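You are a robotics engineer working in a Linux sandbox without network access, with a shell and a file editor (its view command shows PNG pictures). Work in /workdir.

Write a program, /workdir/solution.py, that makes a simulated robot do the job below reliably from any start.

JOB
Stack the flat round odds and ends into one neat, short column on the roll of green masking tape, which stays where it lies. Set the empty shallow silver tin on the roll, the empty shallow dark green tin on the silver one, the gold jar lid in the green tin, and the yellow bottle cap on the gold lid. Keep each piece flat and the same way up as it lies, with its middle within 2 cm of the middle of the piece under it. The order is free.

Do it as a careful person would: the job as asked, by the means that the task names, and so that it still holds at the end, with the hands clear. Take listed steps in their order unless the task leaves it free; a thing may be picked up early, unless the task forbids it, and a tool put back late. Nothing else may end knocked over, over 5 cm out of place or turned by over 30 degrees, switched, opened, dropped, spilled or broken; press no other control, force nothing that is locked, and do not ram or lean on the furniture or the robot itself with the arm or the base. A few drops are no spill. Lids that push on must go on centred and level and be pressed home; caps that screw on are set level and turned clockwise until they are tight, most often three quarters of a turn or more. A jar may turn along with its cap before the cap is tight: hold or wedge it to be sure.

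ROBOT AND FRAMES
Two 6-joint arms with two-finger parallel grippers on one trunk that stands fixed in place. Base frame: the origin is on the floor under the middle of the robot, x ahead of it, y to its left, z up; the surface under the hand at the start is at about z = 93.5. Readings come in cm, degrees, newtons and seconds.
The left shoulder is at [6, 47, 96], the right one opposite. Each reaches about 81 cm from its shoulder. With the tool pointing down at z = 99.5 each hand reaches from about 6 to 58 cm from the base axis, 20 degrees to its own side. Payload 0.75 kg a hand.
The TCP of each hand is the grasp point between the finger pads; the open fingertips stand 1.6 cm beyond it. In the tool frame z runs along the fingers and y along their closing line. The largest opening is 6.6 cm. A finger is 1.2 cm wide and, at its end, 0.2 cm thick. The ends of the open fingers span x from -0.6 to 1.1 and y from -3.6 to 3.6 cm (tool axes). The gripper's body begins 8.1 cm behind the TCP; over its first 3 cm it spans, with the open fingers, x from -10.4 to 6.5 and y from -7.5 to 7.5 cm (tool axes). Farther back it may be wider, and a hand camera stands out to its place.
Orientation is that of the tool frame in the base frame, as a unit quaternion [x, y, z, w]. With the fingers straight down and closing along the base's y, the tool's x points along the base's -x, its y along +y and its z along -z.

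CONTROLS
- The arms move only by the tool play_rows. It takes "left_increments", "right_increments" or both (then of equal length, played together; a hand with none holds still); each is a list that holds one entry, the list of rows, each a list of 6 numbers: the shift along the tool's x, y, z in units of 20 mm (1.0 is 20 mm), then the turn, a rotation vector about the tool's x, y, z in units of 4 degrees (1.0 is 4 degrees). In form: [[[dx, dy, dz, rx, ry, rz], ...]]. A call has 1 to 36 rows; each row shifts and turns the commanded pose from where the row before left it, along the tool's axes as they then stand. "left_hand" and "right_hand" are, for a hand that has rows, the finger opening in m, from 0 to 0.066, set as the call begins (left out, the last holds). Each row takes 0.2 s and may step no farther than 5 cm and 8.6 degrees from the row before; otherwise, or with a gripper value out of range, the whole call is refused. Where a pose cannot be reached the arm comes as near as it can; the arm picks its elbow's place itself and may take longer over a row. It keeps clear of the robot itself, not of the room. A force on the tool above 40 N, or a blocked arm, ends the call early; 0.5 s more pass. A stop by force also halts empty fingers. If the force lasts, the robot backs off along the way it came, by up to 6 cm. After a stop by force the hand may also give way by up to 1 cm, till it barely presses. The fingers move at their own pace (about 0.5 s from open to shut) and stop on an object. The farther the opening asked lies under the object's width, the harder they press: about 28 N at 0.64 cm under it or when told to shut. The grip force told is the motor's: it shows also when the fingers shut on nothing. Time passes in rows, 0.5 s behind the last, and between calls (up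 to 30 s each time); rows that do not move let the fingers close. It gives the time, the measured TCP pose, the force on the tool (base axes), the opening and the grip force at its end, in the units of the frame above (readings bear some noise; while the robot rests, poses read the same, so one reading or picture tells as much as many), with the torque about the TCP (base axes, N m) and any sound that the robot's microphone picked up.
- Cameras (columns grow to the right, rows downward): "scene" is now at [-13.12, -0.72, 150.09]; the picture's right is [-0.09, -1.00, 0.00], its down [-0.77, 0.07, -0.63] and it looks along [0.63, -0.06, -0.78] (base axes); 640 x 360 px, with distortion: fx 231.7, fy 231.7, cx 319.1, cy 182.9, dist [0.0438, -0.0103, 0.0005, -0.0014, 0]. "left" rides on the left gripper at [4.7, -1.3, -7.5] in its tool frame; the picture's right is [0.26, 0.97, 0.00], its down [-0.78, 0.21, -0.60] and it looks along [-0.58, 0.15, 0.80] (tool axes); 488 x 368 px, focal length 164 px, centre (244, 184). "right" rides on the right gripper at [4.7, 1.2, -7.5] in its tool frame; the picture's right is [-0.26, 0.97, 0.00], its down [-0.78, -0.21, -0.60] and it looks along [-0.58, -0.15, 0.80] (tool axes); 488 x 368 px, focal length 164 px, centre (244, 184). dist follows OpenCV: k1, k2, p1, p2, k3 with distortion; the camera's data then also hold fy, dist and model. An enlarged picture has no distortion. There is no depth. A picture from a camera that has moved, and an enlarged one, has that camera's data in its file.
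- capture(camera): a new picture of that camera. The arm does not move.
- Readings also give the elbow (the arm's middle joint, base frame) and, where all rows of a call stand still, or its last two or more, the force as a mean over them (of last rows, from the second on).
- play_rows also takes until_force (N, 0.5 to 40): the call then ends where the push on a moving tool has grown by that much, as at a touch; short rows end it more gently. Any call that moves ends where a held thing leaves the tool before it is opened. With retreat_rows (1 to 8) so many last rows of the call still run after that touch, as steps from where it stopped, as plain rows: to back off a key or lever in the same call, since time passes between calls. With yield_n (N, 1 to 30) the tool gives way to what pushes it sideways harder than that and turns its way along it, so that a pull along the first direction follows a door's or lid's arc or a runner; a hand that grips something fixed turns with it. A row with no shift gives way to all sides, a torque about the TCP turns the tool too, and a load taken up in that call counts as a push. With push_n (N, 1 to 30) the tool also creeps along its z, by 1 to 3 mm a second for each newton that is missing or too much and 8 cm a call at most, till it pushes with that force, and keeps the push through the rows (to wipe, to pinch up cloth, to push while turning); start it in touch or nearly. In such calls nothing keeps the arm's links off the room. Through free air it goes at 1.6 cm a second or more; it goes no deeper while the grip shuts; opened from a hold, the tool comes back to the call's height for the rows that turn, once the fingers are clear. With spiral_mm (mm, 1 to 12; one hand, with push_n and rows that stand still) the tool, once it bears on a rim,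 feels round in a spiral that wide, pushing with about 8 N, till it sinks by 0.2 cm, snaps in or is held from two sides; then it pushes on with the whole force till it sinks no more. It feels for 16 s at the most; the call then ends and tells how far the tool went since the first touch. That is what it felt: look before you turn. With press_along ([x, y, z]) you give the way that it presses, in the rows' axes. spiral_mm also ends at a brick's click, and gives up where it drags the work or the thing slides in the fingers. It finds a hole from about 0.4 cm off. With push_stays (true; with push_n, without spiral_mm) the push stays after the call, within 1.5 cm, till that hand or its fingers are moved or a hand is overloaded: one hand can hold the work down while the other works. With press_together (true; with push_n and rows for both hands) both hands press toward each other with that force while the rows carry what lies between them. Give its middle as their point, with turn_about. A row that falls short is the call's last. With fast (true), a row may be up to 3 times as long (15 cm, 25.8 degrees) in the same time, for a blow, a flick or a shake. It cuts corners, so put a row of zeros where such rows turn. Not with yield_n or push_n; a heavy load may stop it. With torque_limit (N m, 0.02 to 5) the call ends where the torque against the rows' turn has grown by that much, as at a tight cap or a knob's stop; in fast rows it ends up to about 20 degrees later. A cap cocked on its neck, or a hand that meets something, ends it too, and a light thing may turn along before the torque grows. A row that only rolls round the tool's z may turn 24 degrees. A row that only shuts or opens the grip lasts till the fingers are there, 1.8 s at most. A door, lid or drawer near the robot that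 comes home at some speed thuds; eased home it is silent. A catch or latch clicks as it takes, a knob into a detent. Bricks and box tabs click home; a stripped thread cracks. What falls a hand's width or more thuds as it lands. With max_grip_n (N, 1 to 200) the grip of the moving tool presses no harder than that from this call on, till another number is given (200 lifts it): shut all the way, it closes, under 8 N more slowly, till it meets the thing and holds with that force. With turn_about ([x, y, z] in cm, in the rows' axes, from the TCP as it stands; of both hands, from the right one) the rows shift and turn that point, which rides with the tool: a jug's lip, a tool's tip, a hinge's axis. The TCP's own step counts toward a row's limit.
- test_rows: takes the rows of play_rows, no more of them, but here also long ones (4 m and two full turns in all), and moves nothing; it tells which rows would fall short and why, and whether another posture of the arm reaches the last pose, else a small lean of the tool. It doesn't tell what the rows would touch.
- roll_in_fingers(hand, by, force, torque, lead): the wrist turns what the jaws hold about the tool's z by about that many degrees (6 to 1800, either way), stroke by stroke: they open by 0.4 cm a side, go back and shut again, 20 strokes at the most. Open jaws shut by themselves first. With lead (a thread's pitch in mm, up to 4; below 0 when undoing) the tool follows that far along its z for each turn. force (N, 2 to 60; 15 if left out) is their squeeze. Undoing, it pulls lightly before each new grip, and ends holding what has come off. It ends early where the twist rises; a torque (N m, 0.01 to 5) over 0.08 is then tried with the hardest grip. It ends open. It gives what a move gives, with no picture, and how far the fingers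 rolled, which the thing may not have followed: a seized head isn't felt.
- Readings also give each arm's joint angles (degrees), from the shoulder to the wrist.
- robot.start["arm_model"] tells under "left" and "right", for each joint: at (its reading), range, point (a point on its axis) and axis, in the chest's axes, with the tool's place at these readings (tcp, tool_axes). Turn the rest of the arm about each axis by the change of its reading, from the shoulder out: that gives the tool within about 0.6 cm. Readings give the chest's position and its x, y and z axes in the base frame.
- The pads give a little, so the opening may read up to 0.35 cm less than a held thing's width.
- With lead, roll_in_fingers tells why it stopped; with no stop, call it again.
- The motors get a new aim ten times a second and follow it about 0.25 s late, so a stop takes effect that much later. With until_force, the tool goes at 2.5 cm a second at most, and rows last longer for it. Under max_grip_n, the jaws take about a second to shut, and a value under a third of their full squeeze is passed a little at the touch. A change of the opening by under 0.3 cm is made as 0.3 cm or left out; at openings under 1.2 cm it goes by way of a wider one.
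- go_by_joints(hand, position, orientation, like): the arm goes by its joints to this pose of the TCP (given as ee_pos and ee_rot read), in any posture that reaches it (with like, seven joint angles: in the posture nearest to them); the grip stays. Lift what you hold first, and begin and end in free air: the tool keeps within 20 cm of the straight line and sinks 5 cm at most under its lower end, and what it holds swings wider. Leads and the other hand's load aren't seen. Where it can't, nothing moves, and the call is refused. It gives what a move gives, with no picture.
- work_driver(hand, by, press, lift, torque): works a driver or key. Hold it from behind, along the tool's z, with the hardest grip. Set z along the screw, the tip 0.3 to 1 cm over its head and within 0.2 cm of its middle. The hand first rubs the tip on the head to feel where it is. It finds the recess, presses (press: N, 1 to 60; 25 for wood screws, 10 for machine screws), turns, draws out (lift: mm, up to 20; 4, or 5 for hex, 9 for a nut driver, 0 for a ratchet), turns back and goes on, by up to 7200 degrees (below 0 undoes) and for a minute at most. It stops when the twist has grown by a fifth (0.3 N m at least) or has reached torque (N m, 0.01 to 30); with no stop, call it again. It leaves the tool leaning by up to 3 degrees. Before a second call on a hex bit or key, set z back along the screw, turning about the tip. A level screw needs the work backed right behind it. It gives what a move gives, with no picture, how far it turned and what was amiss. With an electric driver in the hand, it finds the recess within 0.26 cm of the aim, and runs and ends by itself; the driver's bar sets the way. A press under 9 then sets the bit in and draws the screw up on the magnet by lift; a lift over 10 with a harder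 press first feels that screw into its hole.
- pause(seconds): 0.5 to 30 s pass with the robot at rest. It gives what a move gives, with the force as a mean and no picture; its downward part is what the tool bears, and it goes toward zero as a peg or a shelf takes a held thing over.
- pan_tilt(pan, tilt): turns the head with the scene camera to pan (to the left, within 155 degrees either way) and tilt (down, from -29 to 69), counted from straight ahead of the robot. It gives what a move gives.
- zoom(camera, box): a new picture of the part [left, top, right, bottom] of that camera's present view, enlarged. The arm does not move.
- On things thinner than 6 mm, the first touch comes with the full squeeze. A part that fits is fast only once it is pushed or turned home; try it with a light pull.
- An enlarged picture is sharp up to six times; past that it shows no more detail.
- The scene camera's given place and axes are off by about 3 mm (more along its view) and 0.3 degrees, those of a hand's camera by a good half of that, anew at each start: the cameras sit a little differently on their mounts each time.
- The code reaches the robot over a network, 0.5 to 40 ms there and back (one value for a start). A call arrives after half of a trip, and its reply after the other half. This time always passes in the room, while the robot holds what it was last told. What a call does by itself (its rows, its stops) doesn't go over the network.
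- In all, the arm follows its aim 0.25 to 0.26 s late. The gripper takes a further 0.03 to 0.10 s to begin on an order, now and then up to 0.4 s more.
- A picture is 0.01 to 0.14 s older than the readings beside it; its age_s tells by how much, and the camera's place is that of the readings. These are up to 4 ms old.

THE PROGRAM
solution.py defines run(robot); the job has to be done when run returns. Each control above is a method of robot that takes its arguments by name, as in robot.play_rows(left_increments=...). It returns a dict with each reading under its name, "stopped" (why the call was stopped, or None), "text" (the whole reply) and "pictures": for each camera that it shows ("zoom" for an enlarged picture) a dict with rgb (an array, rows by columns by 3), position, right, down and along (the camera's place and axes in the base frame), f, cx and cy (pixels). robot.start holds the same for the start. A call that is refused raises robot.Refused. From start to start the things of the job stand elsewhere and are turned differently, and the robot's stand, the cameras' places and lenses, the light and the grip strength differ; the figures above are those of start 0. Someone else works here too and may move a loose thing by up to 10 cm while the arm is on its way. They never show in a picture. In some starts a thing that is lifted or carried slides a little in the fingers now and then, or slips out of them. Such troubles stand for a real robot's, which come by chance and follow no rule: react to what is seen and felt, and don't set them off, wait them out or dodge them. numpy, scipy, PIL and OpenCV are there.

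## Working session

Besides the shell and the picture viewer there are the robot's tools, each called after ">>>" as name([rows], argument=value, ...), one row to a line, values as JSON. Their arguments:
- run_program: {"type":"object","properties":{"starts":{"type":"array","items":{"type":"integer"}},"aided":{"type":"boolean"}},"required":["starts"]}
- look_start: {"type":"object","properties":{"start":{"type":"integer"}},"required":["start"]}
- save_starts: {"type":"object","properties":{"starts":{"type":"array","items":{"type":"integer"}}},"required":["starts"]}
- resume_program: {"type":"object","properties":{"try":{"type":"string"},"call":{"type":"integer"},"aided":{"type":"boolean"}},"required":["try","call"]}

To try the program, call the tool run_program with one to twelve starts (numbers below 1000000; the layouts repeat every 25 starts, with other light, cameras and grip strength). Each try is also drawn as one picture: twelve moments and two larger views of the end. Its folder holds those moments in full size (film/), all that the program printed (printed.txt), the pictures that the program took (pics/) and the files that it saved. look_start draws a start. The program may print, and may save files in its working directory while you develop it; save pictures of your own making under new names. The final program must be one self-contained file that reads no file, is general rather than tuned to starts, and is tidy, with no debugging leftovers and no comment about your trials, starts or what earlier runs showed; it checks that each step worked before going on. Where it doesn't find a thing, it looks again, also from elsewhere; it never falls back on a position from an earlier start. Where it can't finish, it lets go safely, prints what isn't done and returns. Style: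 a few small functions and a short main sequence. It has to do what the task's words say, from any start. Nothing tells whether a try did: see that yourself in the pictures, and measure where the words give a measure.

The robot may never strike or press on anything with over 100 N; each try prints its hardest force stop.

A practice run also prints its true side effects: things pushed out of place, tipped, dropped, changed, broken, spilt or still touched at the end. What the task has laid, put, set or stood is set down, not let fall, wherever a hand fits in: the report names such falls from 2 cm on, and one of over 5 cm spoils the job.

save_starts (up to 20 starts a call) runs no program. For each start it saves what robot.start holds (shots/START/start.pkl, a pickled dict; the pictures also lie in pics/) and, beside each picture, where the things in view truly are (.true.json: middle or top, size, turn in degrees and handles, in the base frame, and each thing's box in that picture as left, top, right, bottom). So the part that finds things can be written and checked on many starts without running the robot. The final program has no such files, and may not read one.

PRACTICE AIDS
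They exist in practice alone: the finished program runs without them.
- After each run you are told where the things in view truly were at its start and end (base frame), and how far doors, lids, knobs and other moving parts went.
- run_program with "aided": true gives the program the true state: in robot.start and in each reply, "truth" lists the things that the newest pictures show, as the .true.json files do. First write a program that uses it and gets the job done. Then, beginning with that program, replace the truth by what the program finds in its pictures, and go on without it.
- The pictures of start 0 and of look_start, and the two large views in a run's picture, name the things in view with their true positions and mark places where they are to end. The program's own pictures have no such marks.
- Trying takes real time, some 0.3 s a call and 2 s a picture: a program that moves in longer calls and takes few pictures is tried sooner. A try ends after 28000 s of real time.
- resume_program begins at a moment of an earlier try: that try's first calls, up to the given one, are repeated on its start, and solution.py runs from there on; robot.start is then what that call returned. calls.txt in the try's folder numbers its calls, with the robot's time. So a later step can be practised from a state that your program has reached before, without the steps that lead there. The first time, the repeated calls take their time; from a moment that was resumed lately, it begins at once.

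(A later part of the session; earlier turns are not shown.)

>>> run_program(starts=[10003,10033,10069,10082,10109,10131,10163,10196,10200,10227,10262,10293])

```text
start 10003: the program ran to its end; ended at 253 s after 196 calls; force stops 0; side effects: none; picture: runs/033_start10003/film.png
truly, at the start (base frame, cm): tin of key leads middle [48.6, 39.7, 94.5], turned 108.0 degrees; masking tape middle [47.0, 15.0, 94.7], turned -90.0 degrees; green tin middle [45.5, -14.8, 94.5], turned -163.0 degrees; lid middle [38.0, 23.0, 94.2], turned -90.0 degrees; lid middle [38.0, 7.0, 94.1], turned -90.0 degrees; kitchen scale tare button middle [58.4, 37.5, 95.4], slid to -0.0 (shut 0.0, open 0.2); mixing cup middle [62.0, 26.0, 97.8], turned -90.0 degrees; white keytop middle [65.0, -45.5, 95.6], turned -90.0 degrees; white keytop middle [65.0, -49.0, 95.6], turned -90.0 degrees; white keytop middle [65.0, -42.0, 95.6], turned -90.0 degrees; white keytop middle [65.0, -52.5, 95.6], turned -90.0 degrees; white keytop middle [65.0, -38.5, 95.6], turned -90.0 degrees; white keytop middle [65.0, -56.0, 95.6], turned -90.0 degrees; white keytop middle [65.0, -59.5, 95.6], turned -90.0 degrees; white keytop middle [65.0, -35.0, 95.6], turned -90.0 degrees; keytop rack middle [64.7, -49.0, 95.0], turned -90.0 degrees
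truly, at the end (base frame, cm): tin of key leads middle [47.2, 15.3, 97.0], turned 86.0 degrees; masking tape middle [47.0, 15.0, 94.7], turned -90.0 degrees; green tin middle [47.0, 15.4, 99.0], turned -141.0 degrees; lid middle [47.0, 15.3, 99.1], turned -91.0 degrees; lid middle [47.3, 15.2, 100.5], turned -77.0 degrees; polishing rag middle [41.2, 69.5, 93.8], its own corners [[30.1, 78.2, 93.8], [32.8, 58.5, 94.1], [52.3, 61.1, 93.9], [49.9, 80.5, 93.8]], 100% lying open; white keytop middle [65.0, -45.5, 95.6], turned -90.0 degrees; white keytop middle [65.0, -49.0, 95.6], turned -90.0 degrees; white keytop middle [65.0, -42.0, 95.6], turned -90.0 degrees; white keytop middle [65.0, -52.5, 95.6], turned -90.0 degrees; white keytop middle [65.0, -38.5, 95.6], turned -90.0 degrees; white keytop middle [65.0, -56.0, 95.6], turned -90.0 degrees; sanding block middle [60.0, 63.0, 95.0], turned -10.0 degrees; white keytop middle [65.0, -35.0, 95.6], turned -90.0 degrees; white keytop middle [65.0, -59.5, 95.6], turned -90.0 degrees; keytop rack middle [64.7, -49.0, 95.0], turned -90.0 degrees
truly, parts that move: kitchen scale tare button slides from 0 (shut) to 2 (open) mm: -0 at the start, -0 to -0 on the way, -0 at the end; glue pot switch turns from -14 (shut) to 14 (open) degrees: -14 at the start, -14 to -14 on the way, -14 at the end; jacket thermometer needle turns from 0 (shut) to 270 (open) degrees: 0 at the start, 0 to 0 on the way, 0 at the end
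The column is complete.

start 10033: the program ran to its end; ended at 203 s after 158 calls; force stops 0; side effects: none; picture: runs/033_start10033/film.png
truly, at the start (base frame, cm): tin of key leads middle [46.5, 44.8, 94.5], turned -170.0 degrees; masking tape middle [52.0, 15.0, 94.7], turned -90.0 degrees; green tin middle [51.8, -8.3, 94.5], turned -164.0 degrees; lid middle [43.0, 23.0, 94.2], turned -90.0 degrees; lid middle [43.0, 7.0, 94.1], turned -90.0 degrees; kitchen scale tare button middle [63.4, 37.5, 95.4], slid to -0.0 (shut 0.0, open 0.2); mixing cup middle [67.0, 26.0, 97.8], turned -90.0 degrees; loose bare key middle [60.5, -2.3, 97.3], turned -90.0 degrees; white keytop middle [70.0, -45.5, 95.6], turned -90.0 degrees; white keytop middle [70.0, -49.0, 95.6], turned -90.0 degrees; white keytop middle [70.0, -42.0, 95.6], turned -90.0 degrees; white keytop middle [70.0, -52.5, 95.6], turned -90.0 degrees; glue pot switch middle [71.4, 8.3, 98.2], turned to -14.0 degrees (shut -14.0, open 14.0); white keytop middle [70.0, -38.5, 95.6], turned -90.0 degrees; loose bare key middle [63.8, -2.3, 97.3], turned -90.0 degrees; white keytop middle [70.0, -56.0, 95.6], turned -90.0 degrees
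truly, at the end (base frame, cm): tin of key leads middle [52.2, 14.9, 97.0], turned 159.0 degrees; masking tape middle [52.0, 15.0, 94.7], turned -90.0 degrees; green tin middle [52.5, 15.8, 99.0], turned -130.0 degrees; lid middle [52.5, 15.6, 99.1], turned -90.0 degrees; lid middle [52.6, 15.5, 100.5], turned -79.0 degrees; polishing rag middle [46.2, 69.5, 93.8], its own corners [[35.1, 78.2, 93.8], [37.8, 58.5, 94.1], [57.3, 61.1, 93.9], [54.9, 80.5, 93.8]], 100% lying open; white keytop middle [70.0, -45.5, 95.6], turned -90.0 degrees; white keytop middle [70.0, -49.0, 95.6], turned -90.0 degrees; white keytop middle [70.0, -42.0, 95.6], turned -90.0 degrees; white keytop middle [70.0, -52.5, 95.6], turned -90.0 degrees; sanding block middle [65.0, 63.0, 95.0], turned -10.0 degrees; white keytop middle [70.0, -38.5, 95.6], turned -90.0 degrees; white keytop middle [70.0, -56.0, 95.6], turned -90.0 degrees
truly, parts that move: kitchen scale tare button slides from 0 (shut) to 2 (open) mm: -0 at the start, -0 to -0 on the way, -0 at the end; glue pot switch turns from -14 (shut) to 14 (open) degrees: -14 at the start, -14 to -14 on the way, -14 at the end
The column is complete.

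start 10069: the program ran to its end; ended at 209 s after 161 calls; force stops 0; side effects: none; picture: runs/033_start10069/film.png
truly, at the start (base frame, cm): tin of key leads middle [42.7, 31.4, 94.5], turned -55.0 degrees; masking tape middle [42.0, 0.0, 94.7], turned -90.0 degrees; green tin middle [35.1, -21.3, 94.5], turned -160.0 degrees; lid middle [33.0, 8.0, 94.2], turned -90.0 degrees; lid middle [33.0, -8.0, 94.1], turned -90.0 degrees; loose bare key middle [50.5, -17.3, 97.3], turned -90.0 degrees; loose bare key middle [53.8, -17.3, 97.3], turned -90.0 degrees; key cradle middle [53.8, -18.5, 95.1], turned -90.0 degrees; kitchen scale tare button middle [53.4, 22.5, 95.4], slid to -0.0 (shut 0.0, open 0.2); loose bare key middle [57.1, -17.3, 97.3], turned -90.0 degrees; mixing cup middle [57.0, 11.0, 97.8], turned -90.0 degrees; glue pot switch middle [61.4, -6.7, 98.2], turned to -14.0 degrees (shut -14.0, open 14.0); kitchen scale middle [62.0, 28.0, 94.4], turned -90.0 degrees; jar of glue pearls middle [66.9, 9.7, 98.9], turned 92.0 degrees
truly, at the end (base frame, cm): tin of key leads middle [42.0, -0.2, 97.0], turned -90.0 degrees; masking tape middle [42.0, 0.0, 94.7], turned -90.0 degrees; green tin middle [41.9, -0.2, 99.0], turned -154.0 degrees; lid middle [41.6, -0.3, 99.1], turned -87.0 degrees; lid middle [41.8, -0.3, 100.5], turned -93.0 degrees; polishing rag middle [36.2, 54.5, 93.8], its own corners [[25.1, 63.2, 93.8], [27.8, 43.5, 94.1], [47.3, 46.1, 93.9], [45.0, 65.4, 93.8]], 100% lying open; sanding block middle [55.0, 48.0, 95.0], turned -10.0 degrees; white keytop middle [60.0, -50.0, 95.6], turned -90.0 degrees; white keytop middle [60.0, -53.5, 95.6], turned -90.0 degrees; white keytop middle [60.0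, -57.0, 95.6], turned -90.0 degrees; white keytop middle [60.0, -60.5, 95.6], turned -90.0 degrees; white keytop middle [60.0, -64.0, 95.6], turned -90.0 degrees; white keytop middle [60.0, -67.5, 95.6], turned -90.0 degrees; kitchen scale tare button middle [53.4, 22.5, 95.4], slid to -0.0 (shut 0.0, open 0.2); loose bare key middle [50.5, -17.3, 97.3], turned -90.0 degrees; keytop rack middle [59.7, -64.0, 95.0], turned -90.0 degrees
truly, parts that move: kitchen scale tare button slides from 0 (shut) to 2 (open) mm: -0 at the start, -0 to -0 on the way, -0 at the end; glue pot switch turns from -14 (shut) to 14 (open) degrees: -14 at the start, -14 to -14 on the way, -14 at the end
The column is complete.

start 10082: the program ran to its end; ended at 204 s after 156 calls; force stops 0; side effects: none; picture: runs/033_start10082/film.png
truly, at the start (base frame, cm): tin of key leads middle [43.9, 15.5, 94.5], turned 61.0 degrees; masking tape middle [47.0, -15.0, 94.7], turned -90.0 degrees; green tin middle [37.4, -33.2, 94.5], turned 26.0 degrees; lid middle [38.0, -7.0, 94.2], turned -90.0 degrees; lid middle [38.0, -23.0, 94.1], turned -90.0 degrees; kitchen scale tare button middle [58.4, 7.5, 95.4], slid to -0.0 (shut 0.0, open 0.2); loose bare key middle [55.5, -32.3, 97.3], turned -90.0 degrees; mixing cup middle [62.0, -4.0, 97.8], turned -90.0 degrees; loose bare key middle [58.8, -32.3, 97.3], turned -90.0 degrees; key cradle middle [58.8, -33.5, 95.1], turned -90.0 degrees; polishing rag middle [41.2, 39.5, 93.8], its own corners [[30.1, 48.2, 93.8], [32.8, 28.5, 94.1], [52.3, 31.1, 93.9], [49.9, 50.4, 93.8]], 100% lying open; loose bare key middle [62.1, -32.3, 97.3], turned -90.0 degrees; kitchen scale middle [67.0, 13.0, 94.4], turned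 -90.0 degrees; glue pot switch middle [66.4, -21.7, 98.2], turned to -14.0 degrees (shut -14.0, open 14.0)
truly, at the end (base frame, cm): tin of key leads middle [47.1, -15.0, 97.0], turned 10.0 degrees; masking tape middle [47.0, -15.0, 94.7], turned -90.0 degrees; green tin middle [46.8, -15.3, 99.0], turned 38.0 degrees; lid middle [46.9, -15.3, 99.1], turned -104.0 degrees; lid middle [47.1, -15.4, 100.5], turned -89.0 degrees; polishing rag middle [41.2, 39.5, 93.8], its own corners [[30.1, 48.2, 93.8], [32.8, 28.5, 94.1], [52.3, 31.1, 93.9], [49.9, 50.4, 93.8]], 100% lying open; loose bare key middle [55.5, -32.3, 97.3], turned -90.0 degrees; loose bare key middle [58.8, -32.3, 97.3], turned -90.0 degrees; key cradle middle [58.8, -33.5, 95.1], turned -90.0 degrees; sanding block middle [60.0, 33.0, 95.0], turned -10.0 degrees; loose bare key middle [62.1, -32.3, 97.3], turned -90.0 degrees; white keytop middle [65.0, -65.0, 95.6], turned -90.0 degrees; white keytop middle [65.0, -68.5, 95.6], turned -90.0 degrees
truly, parts that move: kitchen scale tare button slides from 0 (shut) to 2 (open) mm: -0 at the start, -0 to -0 on the way, -0 at the end; glue pot switch turns from -14 (shut) to 14 (open) degrees: -14 at the start, -14 to -14 on the way, -14 at the end
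The column is complete.

start 10109: the program ran to its end; ended at 217 s after 167 calls; force stops 0; side effects: none; picture: runs/033_start10109/film.png
truly, at the start (base frame, cm): tin of key leads middle [51.5, 21.6, 94.5], turned 25.0 degrees; masking tape middle [52.0, 0.0, 94.7], turned -90.0 degrees; green tin middle [43.0, -27.4, 94.5], turned 2.0 degrees; lid middle [43.0, 8.0, 94.2], turned -90.0 degrees; lid middle [43.0, -8.0, 94.1], turned -90.0 degrees; polishing rag middle [46.2, 54.5, 93.8], its own corners [[35.1, 63.2, 93.8], [37.8, 43.5, 94.1], [57.3, 46.1, 93.9], [55.0, 65.4, 93.8]], 100% lying open; loose bare key middle [60.5, -17.3, 97.3], turned -90.0 degrees; loose bare key middle [63.8, -17.3, 97.3], turned -90.0 degrees; key cradle middle [63.8, -18.5, 95.1], turned -90.0 degrees; loose bare key middle [67.1, -17.3, 97.3], turned -90.0 degrees; sanding block middle [65.0, 48.0, 95.0], turned -10.0 degrees; glue pot switch middle [71.4, -6.7, 98.2], turned to -14.0 degrees (shut -14.0, open 14.0); safety goggles middle [75.6, 91.0, 99.7], turned -70.0 degrees
truly, at the end (base frame, cm): tin of key leads middle [52.0, -0.2, 97.0], turned -5.0 degrees; masking tape middle [52.0, 0.0, 94.7], turned -90.0 degrees; green tin middle [52.1, 0.2, 99.0], turned 12.0 degrees; lid middle [52.2, -0.1, 99.1], turned -78.0 degrees; lid middle [52.5, 0.2, 100.5], turned -104.0 degrees; polishing rag middle [46.2, 54.5, 93.8], its own corners [[35.1, 63.2, 93.8], [37.8, 43.5, 94.1], [57.3, 46.1, 93.9], [55.0, 65.4, 93.8]], 100% lying open; sanding block middle [65.0, 48.0, 95.0], turned -10.0 degrees; white keytop middle [70.0, -50.0, 95.6], turned -90.0 degrees; white keytop middle [70.0, -53.5, 95.6], turned -90.0 degrees; white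 keytop middle [70.0, -57.0, 95.6], turned -90.0 degrees
truly, parts that move: glue pot switch turns from -14 (shut) to 14 (open) degrees: -14 at the start, -14 to -14 on the way, -14 at the end; kitchen scale tare button slides from 0 (shut) to 2 (open) mm: -0 at the start, -0 to -0 on the way, -0 at the end
Looking again: the silver tin is not where it was
The column is complete.

start 10131: the program ran to its end; ended at 214 s after 161 calls; force stops 0; side effects: none; picture: runs/033_start10131/film.png
truly, at the start (base frame, cm): tin of key leads middle [47.8, 21.6, 94.5], turned -49.0 degrees; masking tape middle [52.0, 0.0, 94.7], turned -90.0 degrees; green tin middle [48.1, -26.5, 94.5], turned -47.0 degrees; lid middle [43.0, 8.0, 94.2], turned -90.0 degrees; lid middle [43.0, -8.0, 94.1], turned -90.0 degrees; polishing rag middle [46.2, 54.5, 93.8], its own corners [[35.1, 63.2, 93.8], [37.8, 43.5, 94.1], [57.3, 46.1, 93.9], [54.9, 65.5, 93.8]], 100% lying open; loose bare key middle [60.5, -17.3, 97.3], turned -90.0 degrees; loose bare key middle [63.8, -17.3, 97.3], turned -90.0 degrees; key cradle middle [63.8, -18.5, 95.1], turned -90.0 degrees; sanding block middle [65.0, 48.0, 95.0], turned -10.0 degrees; loose bare key middle [67.1, -17.3, 97.3], turned -90.0 degrees; safety goggles middle [75.6, 91.0, 99.7], turned -70.0 degrees
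truly, at the end (base frame, cm): tin of key leads middle [52.0, -0.1, 97.0], turned -71.0 degrees; masking tape middle [52.0, 0.0, 94.7], turned -90.0 degrees; green tin middle [52.3, -0.3, 99.0], turned -27.0 degrees; lid middle [52.3, -0.4, 99.1], turned -69.0 degrees; lid middle [52.2, -0.3, 100.5], turned -106.0 degrees; polishing rag middle [46.2, 54.5, 93.8], its own corners [[35.1, 63.2, 93.8], [37.8, 43.5, 94.1], [57.3, 46.1, 93.9], [54.9, 65.5, 93.8]], 100% lying open; sanding block middle [65.0, 48.0, 95.0], turned -10.0 degrees; white keytop middle [70.0, -50.0, 95.6], turned -90.0 degrees; white keytop middle [70.0, -53.5, 95.6], turned -90.0 degrees; white keytop middle [70.0, -57.0, 95.6], turned -90.0 degrees
truly, parts that move: glue pot switch turns from -14 (shut) to 14 (open) degrees: -14 at the start, -14 to -14 on the way, -14 at the end; kitchen scale tare button slides from 0 (shut) to 2 (open) mm: -0 at the start, -0 to -0 on the way, -0 at the end
The column is complete.

start 10163: the program ran to its end; ended at 198 s after 152 calls; force stops 0; side effects: none; picture: runs/033_start10163/film.png
truly, at the start (base frame, cm): tin of key leads middle [38.9, 27.2, 94.5], turned 31.0 degrees; masking tape middle [42.0, 0.0, 94.7], turned -90.0 degrees; green tin middle [33.7, -21.6, 94.5], turned 69.0 degrees; lid middle [33.0, 8.0, 94.2], turned -90.0 degrees; lid middle [33.0, -8.0, 94.1], turned -90.0 degrees; loose bare key middle [50.5, -17.3, 97.3], turned -90.0 degrees; loose bare key middle [53.8, -17.3, 97.3], turned -90.0 degrees; key cradle middle [53.8, -18.5, 95.1], turned -90.0 degrees; kitchen scale tare button middle [53.4, 22.5, 95.4], slid to -0.0 (shut 0.0, open 0.2); mixing cup middle [57.0, 11.0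, 97.8], turned -90.0 degrees; loose bare key middle [57.1, -17.3, 97.3], turned -90.0 degrees; glue pot switch middle [61.4, -6.7, 98.2], turned to -14.0 degrees (shut -14.0, open 14.0); kitchen scale middle [62.0, 28.0, 94.4], turned -90.0 degrees; jar of glue pearls middle [68.4, 12.5, 98.9], turned 18.0 degrees; electric glue pot middle [70.7, -5.0, 99.7], turned -90.0 degrees
truly, at the end (base frame, cm): tin of key leads middle [42.0, 0.2, 97.0], turned 10.0 degrees; masking tape middle [42.1, 0.1, 94.7], turned -90.0 degrees; green tin middle [41.7, 0.2, 99.0], turned 89.0 degrees; lid middle [41.8, 0.0, 99.1], turned -87.0 degrees; lid middle [41.9, 0.1, 100.5], turned -92.0 degrees; polishing rag middle [36.2, 54.5, 93.8], its own corners [[25.1, 63.2, 93.8], [27.8, 43.5, 94.1], [47.3, 46.1, 93.9], [44.9, 65.5, 93.8]], 100% lying open; sanding block middle [55.0, 48.0, 95.0], turned -10.0 degrees; white keytop middle [60.0, -50.0, 95.6], turned -90.0 degrees; white keytop middle [60.0, -53.5, 95.6], turned -90.0 degrees; white keytop middle [60.0, -57.0, 95.6], turned -90.0 degrees; white keytop middle [60.0, -60.5, 95.6], turned -90.0 degrees; white keytop middle [60.0, -64.0, 95.6], turned -90.0 degrees; white keytop middle [60.0, -67.5, 95.6], turned -90.0 degrees; loose bare key middle [50.5, -17.3, 97.3], turned -90.0 degrees; keytop rack middle [59.7, -64.0, 95.0], turned -90.0 degrees; white keytop middle [60.0, -71.0, 95.6], turned -90.0 degrees
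truly, parts that move: kitchen scale tare button slides from 0 (shut) to 2 (open) mm: -0 at the start, -0 to -0 on the way, -0 at the end; glue pot switch turns from -14 (shut) to 14 (open) degrees: -14 at the start, -14 to -14 on the way, -14 at the end; jacket thermometer needle turns from 0 (shut) to 270 (open) degrees: 0 at the start, 0 to 0 on the way, 0 at the end
The column is complete.

start 10196: the program ran to its end; ended at 212 s after 160 calls; force stops 0; side effects: none; picture: runs/033_start10196/film.png
truly, at the start (base frame, cm): tin of key leads middle [44.7, 28.7, 94.5], turned 127.0 degrees; masking tape middle [47.0, 5.0, 94.7], turned -90.0 degrees; green tin middle [44.3, -13.6, 94.5], turned 81.0 degrees; lid middle [38.0, 13.0, 94.2], turned -90.0 degrees; lid middle [38.0, -3.0, 94.1], turned -90.0 degrees; loose bare key middle [55.5, -12.3, 97.3], turned -90.0 degrees; kitchen scale tare button middle [58.4, 27.5, 95.4], slid to -0.0 (shut 0.0, open 0.2); loose bare key middle [58.8, -12.3, 97.3], turned -90.0 degrees; mixing cup middle [62.0, 16.0, 97.8], turned -90.0 degrees; key cradle middle [58.8, -13.5, 95.1], turned -90.0 degrees; loose bare key middle [62.1, -12.3, 97.3], turned -90.0 degrees; glue pot switch middle [66.4, -1.7, 98.2], turned to -14.0 degrees (shut -14.0, open 14.0); kitchen scale middle [67.0, 33.0, 94.4], turned -90.0 degrees; jar of glue pearls middle [72.0, 17.8, 98.9], turned -103.0 degrees; polishing rag middle [41.2, 59.5, 93.8], its own corners [[30.1, 68.2, 93.8], [32.8, 48.5, 94.1], [52.3, 51.1, 93.9], [49.9, 70.5, 93.8]], 100% lying open
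truly, at the end (base frame, cm): tin of key leads middle [47.1, 5.0, 97.0], turned 108.0 degrees; masking tape middle [47.0, 5.0, 94.7], turned -90.0 degrees; green tin middle [47.3, 5.1, 99.0], turned 90.0 degrees; lid middle [47.4, 5.1, 99.1], turned -89.0 degrees; lid middle [47.7, 5.3, 100.5], turned -89.0 degrees; polishing rag middle [41.2, 59.5, 93.8], its own corners [[30.1, 68.2, 93.8], [32.8, 48.5, 94.1], [52.3, 51.1, 93.9], [49.9, 70.5, 93.8]], 100% lying open; sanding block middle [60.0, 53.0, 95.0], turned -10.0 degrees; white keytop middle [65.0, -48.5, 95.6], turned -90.0 degrees; white keytop middle [65.0, -45.0, 95.6], turned -90.0 degrees; white keytop middle [65.0, -52.0, 95.6], turned -90.0 degrees; white keytop middle [65.0, -55.5, 95.6], turned -90.0 degrees; white keytop middle [65.0, -59.0, 95.6], turned -90.0 degrees; white keytop middle [65.0, -62.5, 95.6], turned -90.0 degrees; keytop rack middle [64.7, -59.0, 95.0], turned -90.0 degrees; white keytop middle [65.0, -66.0, 95.6], turned -90.0 degrees
truly, parts that move: kitchen scale tare button slides from 0 (shut) to 2 (open) mm: -0 at the start, -0 to -0 on the way, -0 at the end; glue pot switch turns from -14 (shut) to 14 (open) degrees: -14 at the start, -14 to -14 on the way, -14 at the end
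The column is complete.

start 10200: the program ran to its end; ended at 220 s after 169 calls; force stops 0; side effects: none; picture: runs/033_start10200/film.png
truly, at the start (base frame, cm): tin of key leads middle [39.4, 30.5, 94.5], turned 86.0 degrees; masking tape middle [47.0, 5.0, 94.7], turned -90.0 degrees; green tin middle [34.0, -17.5, 94.5], turned -65.0 degrees; lid middle [38.0, 13.0, 94.2], turned -90.0 degrees; lid middle [38.0, -3.0, 94.1], turned -90.0 degrees; loose bare key middle [55.5, -12.3, 97.3], turned -90.0 degrees; loose bare key middle [58.8, -12.3, 97.3], turned -90.0 degrees; key cradle middle [58.8, -13.5, 95.1], turned -90.0 degrees; loose bare key middle [62.1, -12.3, 97.3], turned -90.0 degrees; mixing cup middle [62.0, 16.0, 97.8], turned -90.0 degrees; glue pot switch middle [66.4, -1.7, 98.2], turned to -14.0 degrees (shut -14.0, open 14.0)
truly, at the end (base frame, cm): tin of key leads middle [47.1, 5.0, 97.0], turned 82.0 degrees; masking tape middle [47.0, 5.0, 94.7], turned -90.0 degrees; green tin middle [46.9, 5.0, 99.0], turned -69.0 degrees; lid middle [46.9, 5.1, 99.1], turned -90.0 degrees; lid middle [46.9, 4.9, 100.5], turned -89.0 degrees; polishing rag middle [41.2, 59.5, 93.8], its own corners [[30.1, 68.2, 93.8], [32.8, 48.5, 94.1], [52.3, 51.1, 93.9], [49.9, 70.5, 93.8]], 100% lying open; sanding block middle [60.0, 53.0, 95.0], turned -10.0 degrees; white keytop middle [65.0, -48.5, 95.6], turned -90.0 degrees; white keytop middle [65.0, -45.0, 95.6], turned -90.0 degrees; white keytop middle [65.0, -52.0, 95.6], turned -90.0 degrees; white keytop middle [65.0, -55.5, 95.6], turned -90.0 degrees; white keytop middle [65.0, -59.0, 95.6], turned -90.0 degrees; white keytop middle [65.0, -62.5, 95.6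], turned -90.0 degrees; keytop rack middle [64.7, -59.0, 95.0], turned -90.0 degrees; white keytop middle [65.0, -66.0, 95.6], turned -90.0 degrees
truly, parts that move: glue pot switch turns from -14 (shut) to 14 (open) degrees: -14 at the start, -14 to -14 on the way, -14 at the end; kitchen scale tare button slides from 0 (shut) to 2 (open) mm: -0 at the start, -0 to -0 on the way, -0 at the end
Looking again: the silver tin is not where it was
The column is complete.

start 10227: the program ran to its end; ended at 217 s after 167 calls; force stops 0; side effects: none; picture: runs/033_start10227/film.png
truly, at the start (base frame, cm): tin of key leads middle [42.4, 31.8, 94.5], turned -71.0 degrees; masking tape middle [47.0, 5.0, 94.7], turned -90.0 degrees; green tin middle [43.7, -17.5, 94.5], turned 6.0 degrees; lid middle [38.0, 13.0, 94.2], turned -90.0 degrees; lid middle [38.0, -3.0, 94.1], turned -90.0 degrees; loose bare key middle [55.5, -12.3, 97.3], turned -90.0 degrees; loose bare key middle [58.8, -12.3, 97.3], turned -90.0 degrees; key cradle middle [58.8, -13.5, 95.1], turned -90.0 degrees; loose bare key middle [62.1, -12.3, 97.3], turned -90.0 degrees; kitchen scale tare button middle [58.4, 27.5, 95.4], slid to -0.0 (shut 0.0, open 0.2); mixing cup middle [62.0, 16.0, 97.8], turned -90.0 degrees; glue pot switch middle [66.4, -1.7, 98.2], turned to -14.0 degrees (shut -14.0, open 14.0)
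truly, at the end (base frame, cm): tin of key leads middle [46.9, 5.0, 97.0], turned -114.0 degrees; masking tape middle [47.0, 5.0, 94.7], turned -90.0 degrees; green tin middle [47.6, 4.9, 99.0], turned 23.0 degrees; lid middle [47.5, 4.8, 99.1], turned -89.0 degrees; lid middle [47.7, 5.0, 100.5], turned -87.0 degrees; polishing rag middle [41.2, 59.5, 93.8], its own corners [[30.1, 68.2, 93.8], [32.8, 48.5, 94.1], [52.3, 51.1, 93.9], [49.9, 70.5, 93.8]], 100% lying open; sanding block middle [60.0, 53.0, 95.0], turned -10.0 degrees; white keytop middle [65.0, -48.5, 95.6], turned -90.0 degrees; white keytop middle [65.0, -45.0, 95.6], turned -90.0 degrees; white keytop middle [65.0, -52.0, 95.6], turned -90.0 degrees; white keytop middle [65.0, -55.5, 95.6], turned -90.0 degrees; white keytop middle [65.0, -59.0, 95.6], turned -90.0 degrees; white keytop middle [65.0, -62.5, 95.6], turned -90.0 degrees; keytop rack middle [64.7, -59.0, 95.0], turned -90.0 degrees; white keytop middle [65.0, -66.0, 95.6], turned -90.0 degrees
truly, parts that move: kitchen scale tare button slides from 0 (shut) to 2 (open) mm: -0 at the start, -0 to -0 on the way, -0 at the end; glue pot switch turns from -14 (shut) to 14 (open) degrees: -14 at the start, -14 to -14 on the way, -14 at the end
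Looking again: the silver tin is not where it was
The column is complete.

start 10262: the program ran to its end; ended at 202 s after 157 calls; force stops 0; side effects: none; picture: runs/033_start10262/film.png
truly, at the start (base frame, cm): tin of key leads middle [49.0, 30.1, 94.5], turned -83.0 degrees; masking tape middle [47.0, 15.0, 94.7], turned -90.0 degrees; green tin middle [37.6, -13.0, 94.5], turned 20.0 degrees; lid middle [38.0, 23.0, 94.2], turned -90.0 degrees; lid middle [38.0, 7.0, 94.1], turned -90.0 degrees; polishing rag middle [41.2, 69.5, 93.8], its own corners [[30.1, 78.2, 93.8], [32.8, 58.5, 94.1], [52.3, 61.1, 93.9], [49.9, 80.5, 93.8]], 100% lying open; loose bare key middle [55.5, -2.3, 97.3], turned -90.0 degrees; loose bare key middle [58.8, -2.3, 97.3], turned -90.0 degrees; key cradle middle [58.8, -3.5, 95.1], turned -90.0 degrees; loose bare key middle [62.1, -2.3, 97.3], turned -90.0 degrees; glue pot switch middle [66.4, 8.3, 98.2], turned to -14.0 degrees (shut -14.0, open 14.0); sanding block middle [60.0, 63.0, 95.0], turned -10.0 degrees
truly, at the end (base frame, cm): tin of key leads middle [46.9, 15.0, 97.0], turned -98.0 degrees; masking tape middle [47.0, 15.0, 94.7], turned -90.0 degrees; green tin middle [46.5, 15.1, 99.0], turned 37.0 degrees; lid middle [46.4, 15.2, 99.1], turned -87.0 degrees; lid middle [46.5, 15.1, 100.5], turned -83.0 degrees; polishing rag middle [41.2, 69.5, 93.8], its own corners [[30.1, 78.2, 93.8], [32.8, 58.5, 94.1], [52.3, 61.1, 93.9], [49.9, 80.5, 93.8]], 100% lying open; white keytop middle [65.0, -45.5, 95.6], turned -90.0 degrees; white keytop middle [65.0, -49.0, 95.6], turned -90.0 degrees; white keytop middle [65.0, -42.0, 95.6], turned -90.0 degrees; white keytop middle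 [65.0, -52.5, 95.6], turned -90.0 degrees; white keytop middle [65.0, -38.5, 95.6], turned -90.0 degrees; white keytop middle [65.0, -56.0, 95.6], turned -90.0 degrees; sanding block middle [60.0, 63.0, 95.0], turned -10.0 degrees; white keytop middle [65.0, -35.0, 95.6], turned -90.0 degrees; white keytop middle [65.0, -59.5, 95.6], turned -90.0 degrees; keytop rack middle [64.7, -49.0, 95.0], turned -90.0 degrees
truly, parts that move: glue pot switch turns from -14 (shut) to 14 (open) degrees: -14 at the start, -14 to -14 on the way, -14 at the end; kitchen scale tare button slides from 0 (shut) to 2 (open) mm: -0 at the start, -0 to -0 on the way, -0 at the end
The column is complete.

start 10293: the program ran to its end; ended at 196 s after 151 calls; force stops 0; side effects: none; picture: runs/033_start10293/film.png
truly, at the start (base frame, cm): tin of key leads middle [44.5, 45.6, 94.5], turned -28.0 degrees; masking tape middle [47.0, 15.0, 94.7], turned -90.0 degrees; green tin middle [42.8, -10.6, 94.5], turned 23.0 degrees; lid middle [38.0, 23.0, 94.2], turned -90.0 degrees; lid middle [38.0, 7.0, 94.1], turned -90.0 degrees; kitchen scale tare button middle [58.4, 37.5, 95.4], slid to -0.0 (shut 0.0, open 0.2); mixing cup middle [62.0, 26.0, 97.8], turned -90.0 degrees; white keytop middle [65.0, -45.5, 95.6], turned -90.0 degrees; white keytop middle [65.0, -49.0, 95.6], turned -90.0 degrees; white keytop middle [65.0, -42.0, 95.6], turned -90.0 degrees; white keytop middle [65.0, -52.5, 95.6], turned -90.0 degrees; kitchen scale middle [67.0, 43.0, 94.4], turned -90.0 degrees; white keytop middle [65.0, -38.5, 95.6], turned -90.0 degrees; white keytop middle [65.0, -56.0, 95.6], turned -90.0 degrees; glue pot switch middle [66.4, 8.3,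 98.2], turned to -14.0 degrees (shut -14.0, open 14.0); white keytop middle [65.0, -59.5, 95.6], turned -90.0 degrees
truly, at the end (base frame, cm): tin of key leads middle [47.1, 15.0, 97.0], turned -64.0 degrees; masking tape middle [47.0, 15.0, 94.7], turned -90.0 degrees; green tin middle [47.4, 15.1, 99.0], turned 58.0 degrees; lid middle [47.4, 15.1, 99.1], turned -89.0 degrees; lid middle [47.4, 14.9, 100.5], turned -76.0 degrees; polishing rag middle [41.2, 69.5, 93.8], its own corners [[30.1, 78.2, 93.8], [32.8, 58.5, 94.1], [52.3, 61.1, 93.9], [49.9, 80.5, 93.8]], 100% lying open; kitchen scale tare button middle [58.4, 37.5, 95.4], slid to -0.0 (shut 0.0, open 0.2); white keytop middle [65.0, -45.5, 95.6], turned -90.0 degrees; white keytop middle [65.0, -49.0, 95.6], turned -90.0 degrees; white keytop middle [65.0, -42.0, 95.6], turned -90.0 degrees; white keytop middle [65.0, -52.5, 95.6], turned -90.0 degrees; white keytop middle [65.0, -38.5, 95.6], turned -90.0 degrees; white keytop middle [65.0, -56.0, 95.6], turned -90.0 degrees; sanding block middle [60.0, 63.0, 95.0], turned -10.0 degrees; white keytop middle [65.0, -59.5, 95.6], turned -90.0 degrees; white keytop middle [65.0, -35.0, 95.6], turned -90.0 degrees
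truly, parts that move: kitchen scale tare button slides from 0 (shut) to 2 (open) mm: -0 at the start, -0 to -0 on the way, -0 at the end; glue pot switch turns from -14 (shut) to 14 (open) degrees: -14 at the start, -14 to -14 on the way, -14 at the end; jacket thermometer needle turns from 0 (shut) to 270 (open) degrees: 0 at the start, 0 to 0 on the way, 0 at the end
The column is complete.
```

```bash
cd /workdir && cmp core.py solution.py && echo same && wc -l solution.py && ls runs | tail -15
```

```text
same
1000 solution.py
030_start9291
031_start9183
032_start9183
033_start10003
033_start10033
033_start10069
033_start10082
033_start10109
033_start10131
033_start10163
033_start10196
033_start10200
033_start10227
033_start10262
033_start10293
```

```bash
cd /workdir && sed -n 1,330p solution.py
```

```text
"""Stack the silver tin, the green tin, the jar lid and the bottle cap on the roll of tape.

The head camera finds the pieces and checks the column. The hand cameras fit the pieces' rims to
tell where a hand truly is and how a piece sits in its fingers. Lengths are in cm; a pose is a
4 x 4 matrix, and a piece's pose has its origin in the middle of its foot and z along its axis.
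"""
from collections import namedtuple

import cv2
import numpy as np
from scipy.spatial.transform import Rotation

TABLE = 93.5
UP = np.array([0.0, 0.0, 1.0])

# deck: height of the face that closes the piece; seat: height at which the next piece rests;
# rings: (radius, height) of its visible edges; tint and spread: its colour against the bench's;
# opening, squeeze and tips: finger gap, grip force and fingertip height for taking it;
# release: by how much the fingers part to let it go.
Kind = namedtuple("Kind", "radius height deck seat rings tint spread opening squeeze tips release",
                  defaults=[None] * 4)
KINDS = {
    "tape": Kind(5.55, 2.5, 2.5, 2.5, [(5.59, 2.5), (4.16, 2.52), (3.76, 2.51), (5.58, 0.15)],
                 (-0.45, -0.60, 0.28), (0.35, 0.20, 0.14)),
    "silver tin": Kind(4.30, 2.0, 0.4, 2.0, [(4.30, 2.03), (4.27, 0.42), (4.33, 0.17)],
                       (-0.38, -0.13, -0.12), (0.35, 0.07, 0.08), 3.0, 200, 0.75, 1.6),
    "green tin": Kind(4.30, 2.0, 0.4, 0.4, [(4.30, 2.0), (4.25, 0.43), (4.31, 0.22)],
                      (-0.85, -0.43, -0.05), (0.45, 0.15, 0.14), 3.0, 200, 0.9, 1.6),
    "jar lid": Kind(2.84, 1.5, 1.5, 1.5, [(2.84, 1.52), (2.89, 0.18)],
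                    (-0.48, 0.08, 0.62), (0.35, 0.10, 0.25), 6.6, 15, 1.0, 0.35),
    "bottle cap": Kind(1.52, 1.25, 1.25, None, [(1.53, 1.26), (1.54, 0.06)],
                       (-0.05, 0.02, 1.00), (0.30, 0.14, 0.45), 5.5, 12, 0.6, 1.2),
}
COLUMN = list(KINDS)
TINS, LIDS = ("silver tin", "green tin"), ("jar lid", "bottle cap")

# One finger in tool axes, y counted outward from its face at the tip.
FINGER_EDGES = np.array([[(0.81, 0.16, 1.51), (1.53, 1.6, -1.89)],
                         [(-0.27, 0.04, 1.41), (-2.12, 0.55, -4.09)],
                         [(-0.02, 0.0, 1.58), (0.68, 0.03, 1.65)]])
FINGER_BLADE = np.array([(-0.15, 0, 1.6), (0.8, 0, 1.6), (0.8, 0.2, 1.6), (-0.15, 0.2, 1.6),
                         (1.95, 2.5, -3.9), (1.95, 0.55, -3.9), (-2.3, 0.6, -5), (-2.3, 2.8, -5)])
FINGER_ROOT = np.array([(x, y, z) for y in (0.7, 2.9) for x, z in
                        [(1.95, -3.9), (2.6, -4.7), (2.65, -5.4), (1.9, -7), (-1.9, -5.6), (-1.9, -7)]])
PINCH = np.array([0.33, 0.0, 1.3])
TIP_CORNER = np.array([0.8, 0.0, 1.6])

MAP_X, MAP_Y, MAP_STEP = (15.0, 70.0), (-65.0, 65.0), 0.2
SEEN = 0.3          # least edge agreement of a piece where it is expected
FOUND = 0.42        # least edge agreement of a piece that is searched for
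HOLLOW = 0.16       # least strength of the edges inside a lid or cap that lies upside down
NEAT = 1.0          # largest offset accepted for the top piece of the column
CENTRED = 1.6       # largest offset accepted for a piece that already bears others
MISREAD = 2.8       # the most by which a hand's reading and the head camera can disagree
SLACK = 3.5         # how far friction lets a shoulder hang below its command, degrees
CLEAR = TABLE + 13  # height at which the hand is over everything near the column
FLAT = 5.0          # largest tilt accepted, degrees
MOVES = 14          # the most attempts to move a piece

# How far a hand's true pose may have strayed since its last look: (cm along x, y and z, degrees).
AFTER_TRAVEL, AFTER_CARRY, AFTER_NUDGE = ((0.7, 0.7, 0.4), 3.5), ((0.6, 0.6, 0.25), 3.0), ((0.25, 0.25, 0.1), 1.2)


class Retry(Exception):
    """A step did not work; the scene has to be looked at again."""


# ---------------------------------------------------------------- geometry

def pose_of(position, rotation=np.eye(3)):
    pose = np.eye(4)
    pose[:3, :3], pose[:3, 3] = rotation, position
    return pose


def apply(pose, points):
    return points @ pose[:3, :3].T + pose[:3, 3]


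def unit(vectors):
    return vectors / (np.linalg.norm(vectors, axis=-1, keepdims=True) + 1e-12)


def raised(pose, height):
    return pose_of(height * UP) @ pose


def motion(step, pivot):
    """The rigid motion of a shift step[:3] and a turn step[3:] about the pivot."""
    turn = Rotation.from_rotvec(step[3:]).as_matrix()
    return pose_of(pivot + step[:3] - turn @ pivot, turn)


def tool_axes(yaw, pitch):
    """Fingers down, then tilted by pitch toward the heading yaw (degrees)."""
    return Rotation.from_euler("ZY", [yaw, 180 - pitch], degrees=True).as_matrix()


def tilt(pose):
    return np.degrees(np.arccos(np.clip(pose[2, 2], -1, 1)))


def offset(a, b):
    return np.linalg.norm(a[:2, 3] - b[:2, 3])


def circle(count):
    angles = np.arange(count) * 2 * np.pi / count
    return np.column_stack([np.cos(angles), np.sin(angles), np.zeros(count)])


def disc(radius, count):
    return np.vstack([share * radius * circle(count) for share in (1 / 3, 2 / 3, 1)])


def both_fingers(points, opening):
    return [(points + [0, opening / 2, 0]) * [1, side, 1] for side in (-1, 1)]


def hidden_by(name, pose, points, eye):
    """Which points the piece's wall or deck hides from the eye."""
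    kind, inverse = KINDS[name], np.linalg.inv(pose)
    start = apply(inverse, points)
    ray = unit(apply(inverse, eye) - start)
    a = (ray[:, :2] ** 2).sum(1) + 1e-9
    b = (start[:, :2] * ray[:, :2]).sum(1)
    square = b * b - a * ((start[:, :2] ** 2).sum(1) - kind.radius ** 2)
    run = (kind.deck - start[:, 2]) / (ray[:, 2] + 1e-9)
    hidden = (run > 0.05) & (np.linalg.norm(start[:, :2] + run[:, None] * ray[:, :2], axis=1) < kind.radius)
    for sign, least in ((-1, 0.3), (1, 0.0)):
        run = (-b + sign * np.sqrt(np.abs(square))) / a
        height = start[:, 2] + run * ray[:, 2]
        hidden |= (square > 0) & (run > least) & (height > 0) & (height < kind.height - 0.03)
    return hidden


def at_rest(name, pose, eye, others):
    """The pose moved along the line of sight to the nearest place where the piece lies on something."""
    runs, ray = np.arange(-6, 14, 0.1), unit(pose[:3, 3] - eye)
    foot = np.outer(runs, ray)[:, None] + apply(pose, disc(KINDS[name].radius, 48))
    stops = [(foot[..., 2] < TABLE).any(1).argmax()]
    for key, other in others.items():
        kind = KINDS[key]
        inset = kind.radius - np.linalg.norm(foot[..., :2] - other[:2, 3], axis=2)
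        top = other[2, 3] + np.where(inset < 0.6, kind.height, kind.deck)
        first = ((inset > 0.2) & (foot[..., 2] < top - 0.2)).any(1).argmax()
        balanced = tilt(pose) > FLAT or offset(pose_of(runs[first] * ray) @ pose, other) < kind.radius + 0.5
        if 0 < first < stops[0] and balanced:
            stops.append(first)
    return pose_of(min(runs[stops], key=abs) * ray) @ pose


# ---------------------------------------------------------------- fitting outlines to a picture

def camera_pose(picture):
    return pose_of(picture["position"], np.column_stack([picture[k] for k in ("right", "down", "along")]))


class View:
    """A picture with its camera's pose and its edge maps."""

    def __init__(self, picture):
        self.rgb, self.focal = picture["rgb"], picture["f"]
        self.centre = np.array([picture["cx"], picture["cy"]])
        self.pose = camera_pose(picture)
        self.mask = np.zeros(self.rgb.shape[:2], np.uint8)
        smooth = cv2.GaussianBlur(self.rgb.astype(np.float32), (0, 0), 0.8)
        red, green, blue = cv2.split(smooth)
        total = red + green + blue + 60
        self.shades = np.dstack([np.log(total), 6 * (red - green) / total, 4 * (green - blue) / total])
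        soft = cv2.GaussianBlur(self.shades, (0, 0), 1.0)
        gx, gy = cv2.Sobel(soft, cv2.CV_32F, 1, 0) / 8, cv2.Sobel(soft, cv2.CV_32F, 0, 1) / 8
        xx, xy, yy = (gx * gx).sum(2), (gx * gy).sum(2), (gy * gy).sum(2)
        self.grain = np.dstack([xx - yy, 2 * xy]) / (xx + yy + 0.025 ** 2)[..., None]

    def project(self, points):
        local = (points - self.pose[:3, 3]) @ self.pose[:3, :3]
        return self.centre + self.focal * local[..., :2] / np.maximum(local[..., 2:], 0.01)

    def normals(self, points, tangents):
        along = unit(self.project(points + 0.01 * tangents) - self.project(points))
        return np.stack([along[..., 1], -along[..., 0]], -1)

    def shows(self, points):
        pixels = self.project(points)
        inside = ((pixels > 3) & (pixels < np.array(self.mask.shape[::-1]) - 3)).all(1)
        inside[inside] = self.mask[tuple(pixels[inside].astype(int).T[::-1])] == 0
        return inside

    def outline(self, things, blockers):
        """Points and tangents of those edges of the things that no blocker hides."""
        eye, points, tangents = self.pose[:3, 3], [], []
        for name, pose in things.items():
            kind, local_eye = KINDS[name], apply(np.linalg.inv(pose), eye)
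            scale = self.focal / np.linalg.norm(local_eye)
            for radius, height in kind.rings:
                spokes = circle(int(np.clip(1.5 * radius * scale, 16, 90)))
                points.append(apply(pose, radius * spokes + height * UP))
                tangents.append(np.cross(UP, spokes) @ pose[:3, :3].T)
            ratio = kind.radius / (np.linalg.norm(local_eye[:2]) + 1e-9)
            for sign in (-1, 1) if ratio < 0.8 else ():
                angle = np.arctan2(local_eye[1], local_eye[0]) + sign * np.arccos(ratio)
                flank = (kind.radius + 0.03) * np.array([np.cos(angle), np.sin(angle), 0])
                points.append(apply(pose, flank + np.outer([0.3, 0.5, 0.7], kind.height * UP)))
                tangents.append(np.tile(pose[:3, 2], (3, 1)))
        points, tangents = np.vstack(points), np.vstack(tangents)
        keep = self.shows(points)
        for name, pose in {**blockers, **things}.items():
            keep &= ~hidden_by(name, pose, points, eye)
        return points[keep], tangents[keep]

    def nearest_edges(self, points, tangents, reach):
        """For each point, how many pixels off the best edge within reach lies, and its weight."""
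        steps = np.arange(-reach - 0.75, reach + 0.76, 0.25)
        profile = sample(self.shades, self.project(points)[:, None]
                         + steps[:, None] * self.normals(points, tangents)[:, None])
        contrast, steps = np.linalg.norm(profile[:, 6:] - profile[:, :-6], axis=2), steps[3:-3]
        peaks = (contrast[:, 1:-1] >= contrast[:, :-2]) & (contrast[:, 1:-1] > contrast[:, 2:])
        contrast, steps = contrast[:, 1:-1], steps[1:-1]
        weight = peaks * contrast / (contrast + 0.1) * np.exp(-0.5 * (steps / reach) ** 2)
        return steps[weight.argmax(1)], weight.max(1)

    def support(self, points, tangents):
        """For each point, 0 to 1 for how well an edge of the right direction passes through it."""
        if len(points) == 0:
            return np.zeros(0)
        miss, weight = self.nearest_edges(points, tangents, 2.0)
        aligned = alignment(self.grain, self.project(points)[None], self.normals(points, tangents)[None])[0]
        return np.sqrt(weight * np.clip(aligned, 0, 1)) * np.exp(-0.5 * miss ** 2)

    def agreement(self, name, pose, blockers):
        """Mean support of a piece's outline, lowered where only little of it is in view."""
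        support = self.support(*self.outline({name: pose}, blockers))
        return support.sum() / max(len(support), 15)

    def evidence(self, things, blockers):
        """How much of the picture the things explain."""
        return (self.support(*self.outline(things, blockers)) - FOUND).sum()


def sample(image, pixels):
    grid = (pixels - 0.5).astype(np.float32)
    return cv2.remap(image, grid[..., 0], grid[..., 1], cv2.INTER_LINEAR)


def alignment(grain, pixels, normals):
    values, nx, ny = sample(grain, pixels), normals[..., 0], normals[..., 1]
    return values[..., 0] * (nx * nx - ny * ny) + values[..., 1] * 2 * nx * ny


def refine(view, edges, step, pivot, sigma):
    """Pull the outline edges(motion) onto the picture's edges; gives its support and the step."""
    for reach in (5, 4, 3, 2, 2, 1.5):
        points, tangents = edges(motion(step, pivot))
        if len(points) < 10:
            return 0.0, step
        miss, weight = view.nearest_edges(points, tangents, reach)
        pixels, normals = view.project(points), view.normals(points, tangents)
        nudges = [*np.eye(3), *(np.cross(axis, points - pivot - step[:3]) for axis in np.eye(3))]
        slopes = np.column_stack([((view.project(points + 1e-3 * nudge) - pixels) * normals).sum(1) / 1e-3
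                                  for nudge in nudges])
        change = np.zeros(6)
        for _ in range(4):
            trust = weight / (1 + ((miss - slopes @ change) / (0.35 * reach)) ** 2)
            change = np.linalg.solve(slopes.T @ (slopes * trust[:, None]) + np.diag(sigma ** -2),
                                     slopes.T @ (trust * miss) - step / sigma ** 2)
        step = step + change
    return (view.support(*edges(motion(step, pivot))) - 0.2).sum() - 0.5 * ((step / sigma) ** 2).sum(), step


def search(view, edges, pivot, shift, turn):
    """The rigid motion, of about shift cm and turn degrees, that lays edges(motion) on the picture."""
    sigma = np.concatenate([np.broadcast_to(shift, 3), np.radians(np.broadcast_to(turn, 3))]) + 1e-4
    points, tangents = edges(np.eye(4))
    if len(points) < 10:
        return np.eye(4)
    stride = 1 + len(points) // 200
    points, normals = points[::stride], view.normals(points, tangents)[::stride]
    random, seeds = np.random.default_rng(0), np.zeros((1, 6))
    grain = view.grain * (view.mask == 0)[..., None]
    for blur, spread in ((3.0, 1.2), (2.0, 0.35), (1.0, 0.12)):
        steps = np.resize(seeds, (2400, 6)) + spread * sigma * random.standard_normal((2400, 6))
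        moved = (points - pivot) @ Rotation.from_rotvec(-steps[:, 3:]).as_matrix() + pivot + steps[:, None, :3]
        score = alignment(cv2.GaussianBlur(grain, (0, 0), blur), view.project(moved), normals).mean(1)
        order = np.argsort(0.002 * ((steps / sigma) ** 2).sum(1) - score)[:400]
        steps, pixels, seeds = steps[order], view.project(moved[order]), []
        while len(steps) and len(seeds) < 4 * blur:
            seeds.append(steps[0])
            apart = np.linalg.norm(pixels - pixels[0], axis=2).mean(1) > 2 * blur
            steps, pixels = steps[apart], pixels[apart]
    fits = [refine(view, edges, seed, pivot, sigma) for seed in [np.zeros(6), *seeds]]
    return motion(max(fits, key=lambda fit: fit[0])[1], pivot)


def fit_piece(view, name, guess, blockers, shift, turn):
    """The piece's pose near the guess, and how well the picture agrees with it."""
    pivot = apply(guess, KINDS[name].height / 2 * UP)
    pose = search(view, lambda move: view.outline({name: move @ guess}, blockers), pivot, shift, turn) @ guess
    return pose, view.agreement(name, pose, blockers)


# ---------------------------------------------------------------- the head camera

def map_grid(height):
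    x, y = np.meshgrid(np.arange(*MAP_X, MAP_STEP), np.arange(*MAP_Y, MAP_STEP), indexing="ij")
    return np.dstack([x, y, np.full_like(x, height)])


def tints(rgb):
    """Brightness, red against green and green against blue, as logarithms."""
    red, green, blue = np.moveaxis(np.log(rgb.astype(np.float32) + 8), -1, 0)
    return np.stack([(red + green + blue) / 3, red - green, green - blue], -1)


def ring_mean(image, inner, outer):
    span = np.arange(-int(outer / MAP_STEP), int(outer / MAP_STEP) + 1) * MAP_STEP
    radius = np.hypot(*np.meshgrid(span, span))
    kernel = ((radius >= inner) & (radius <= outer)).astype(np.float32)
    return cv2.filter2D(image, -1, kernel / kernel.sum())


def bench_tints(view):
    """The picture's tints against those of the bench top."""
    image, grid = tints(cv2.GaussianBlur(view.rgb, (0, 0), 1.0)), map_grid(TABLE)[::3, ::3]
    grid = grid[(abs(grid[..., 0] - 40) < 8) & (abs(grid[..., 1]) < 40)]
    return image - np.median(sample(image, view.project(grid[view.shows(grid)])[None])[0], axis=0)


def colour_miss(name, tint):
    return np.linalg.norm((tint - KINDS[name].tint) / KINDS[name].spread, axis=-1).astype(np.float32)
```

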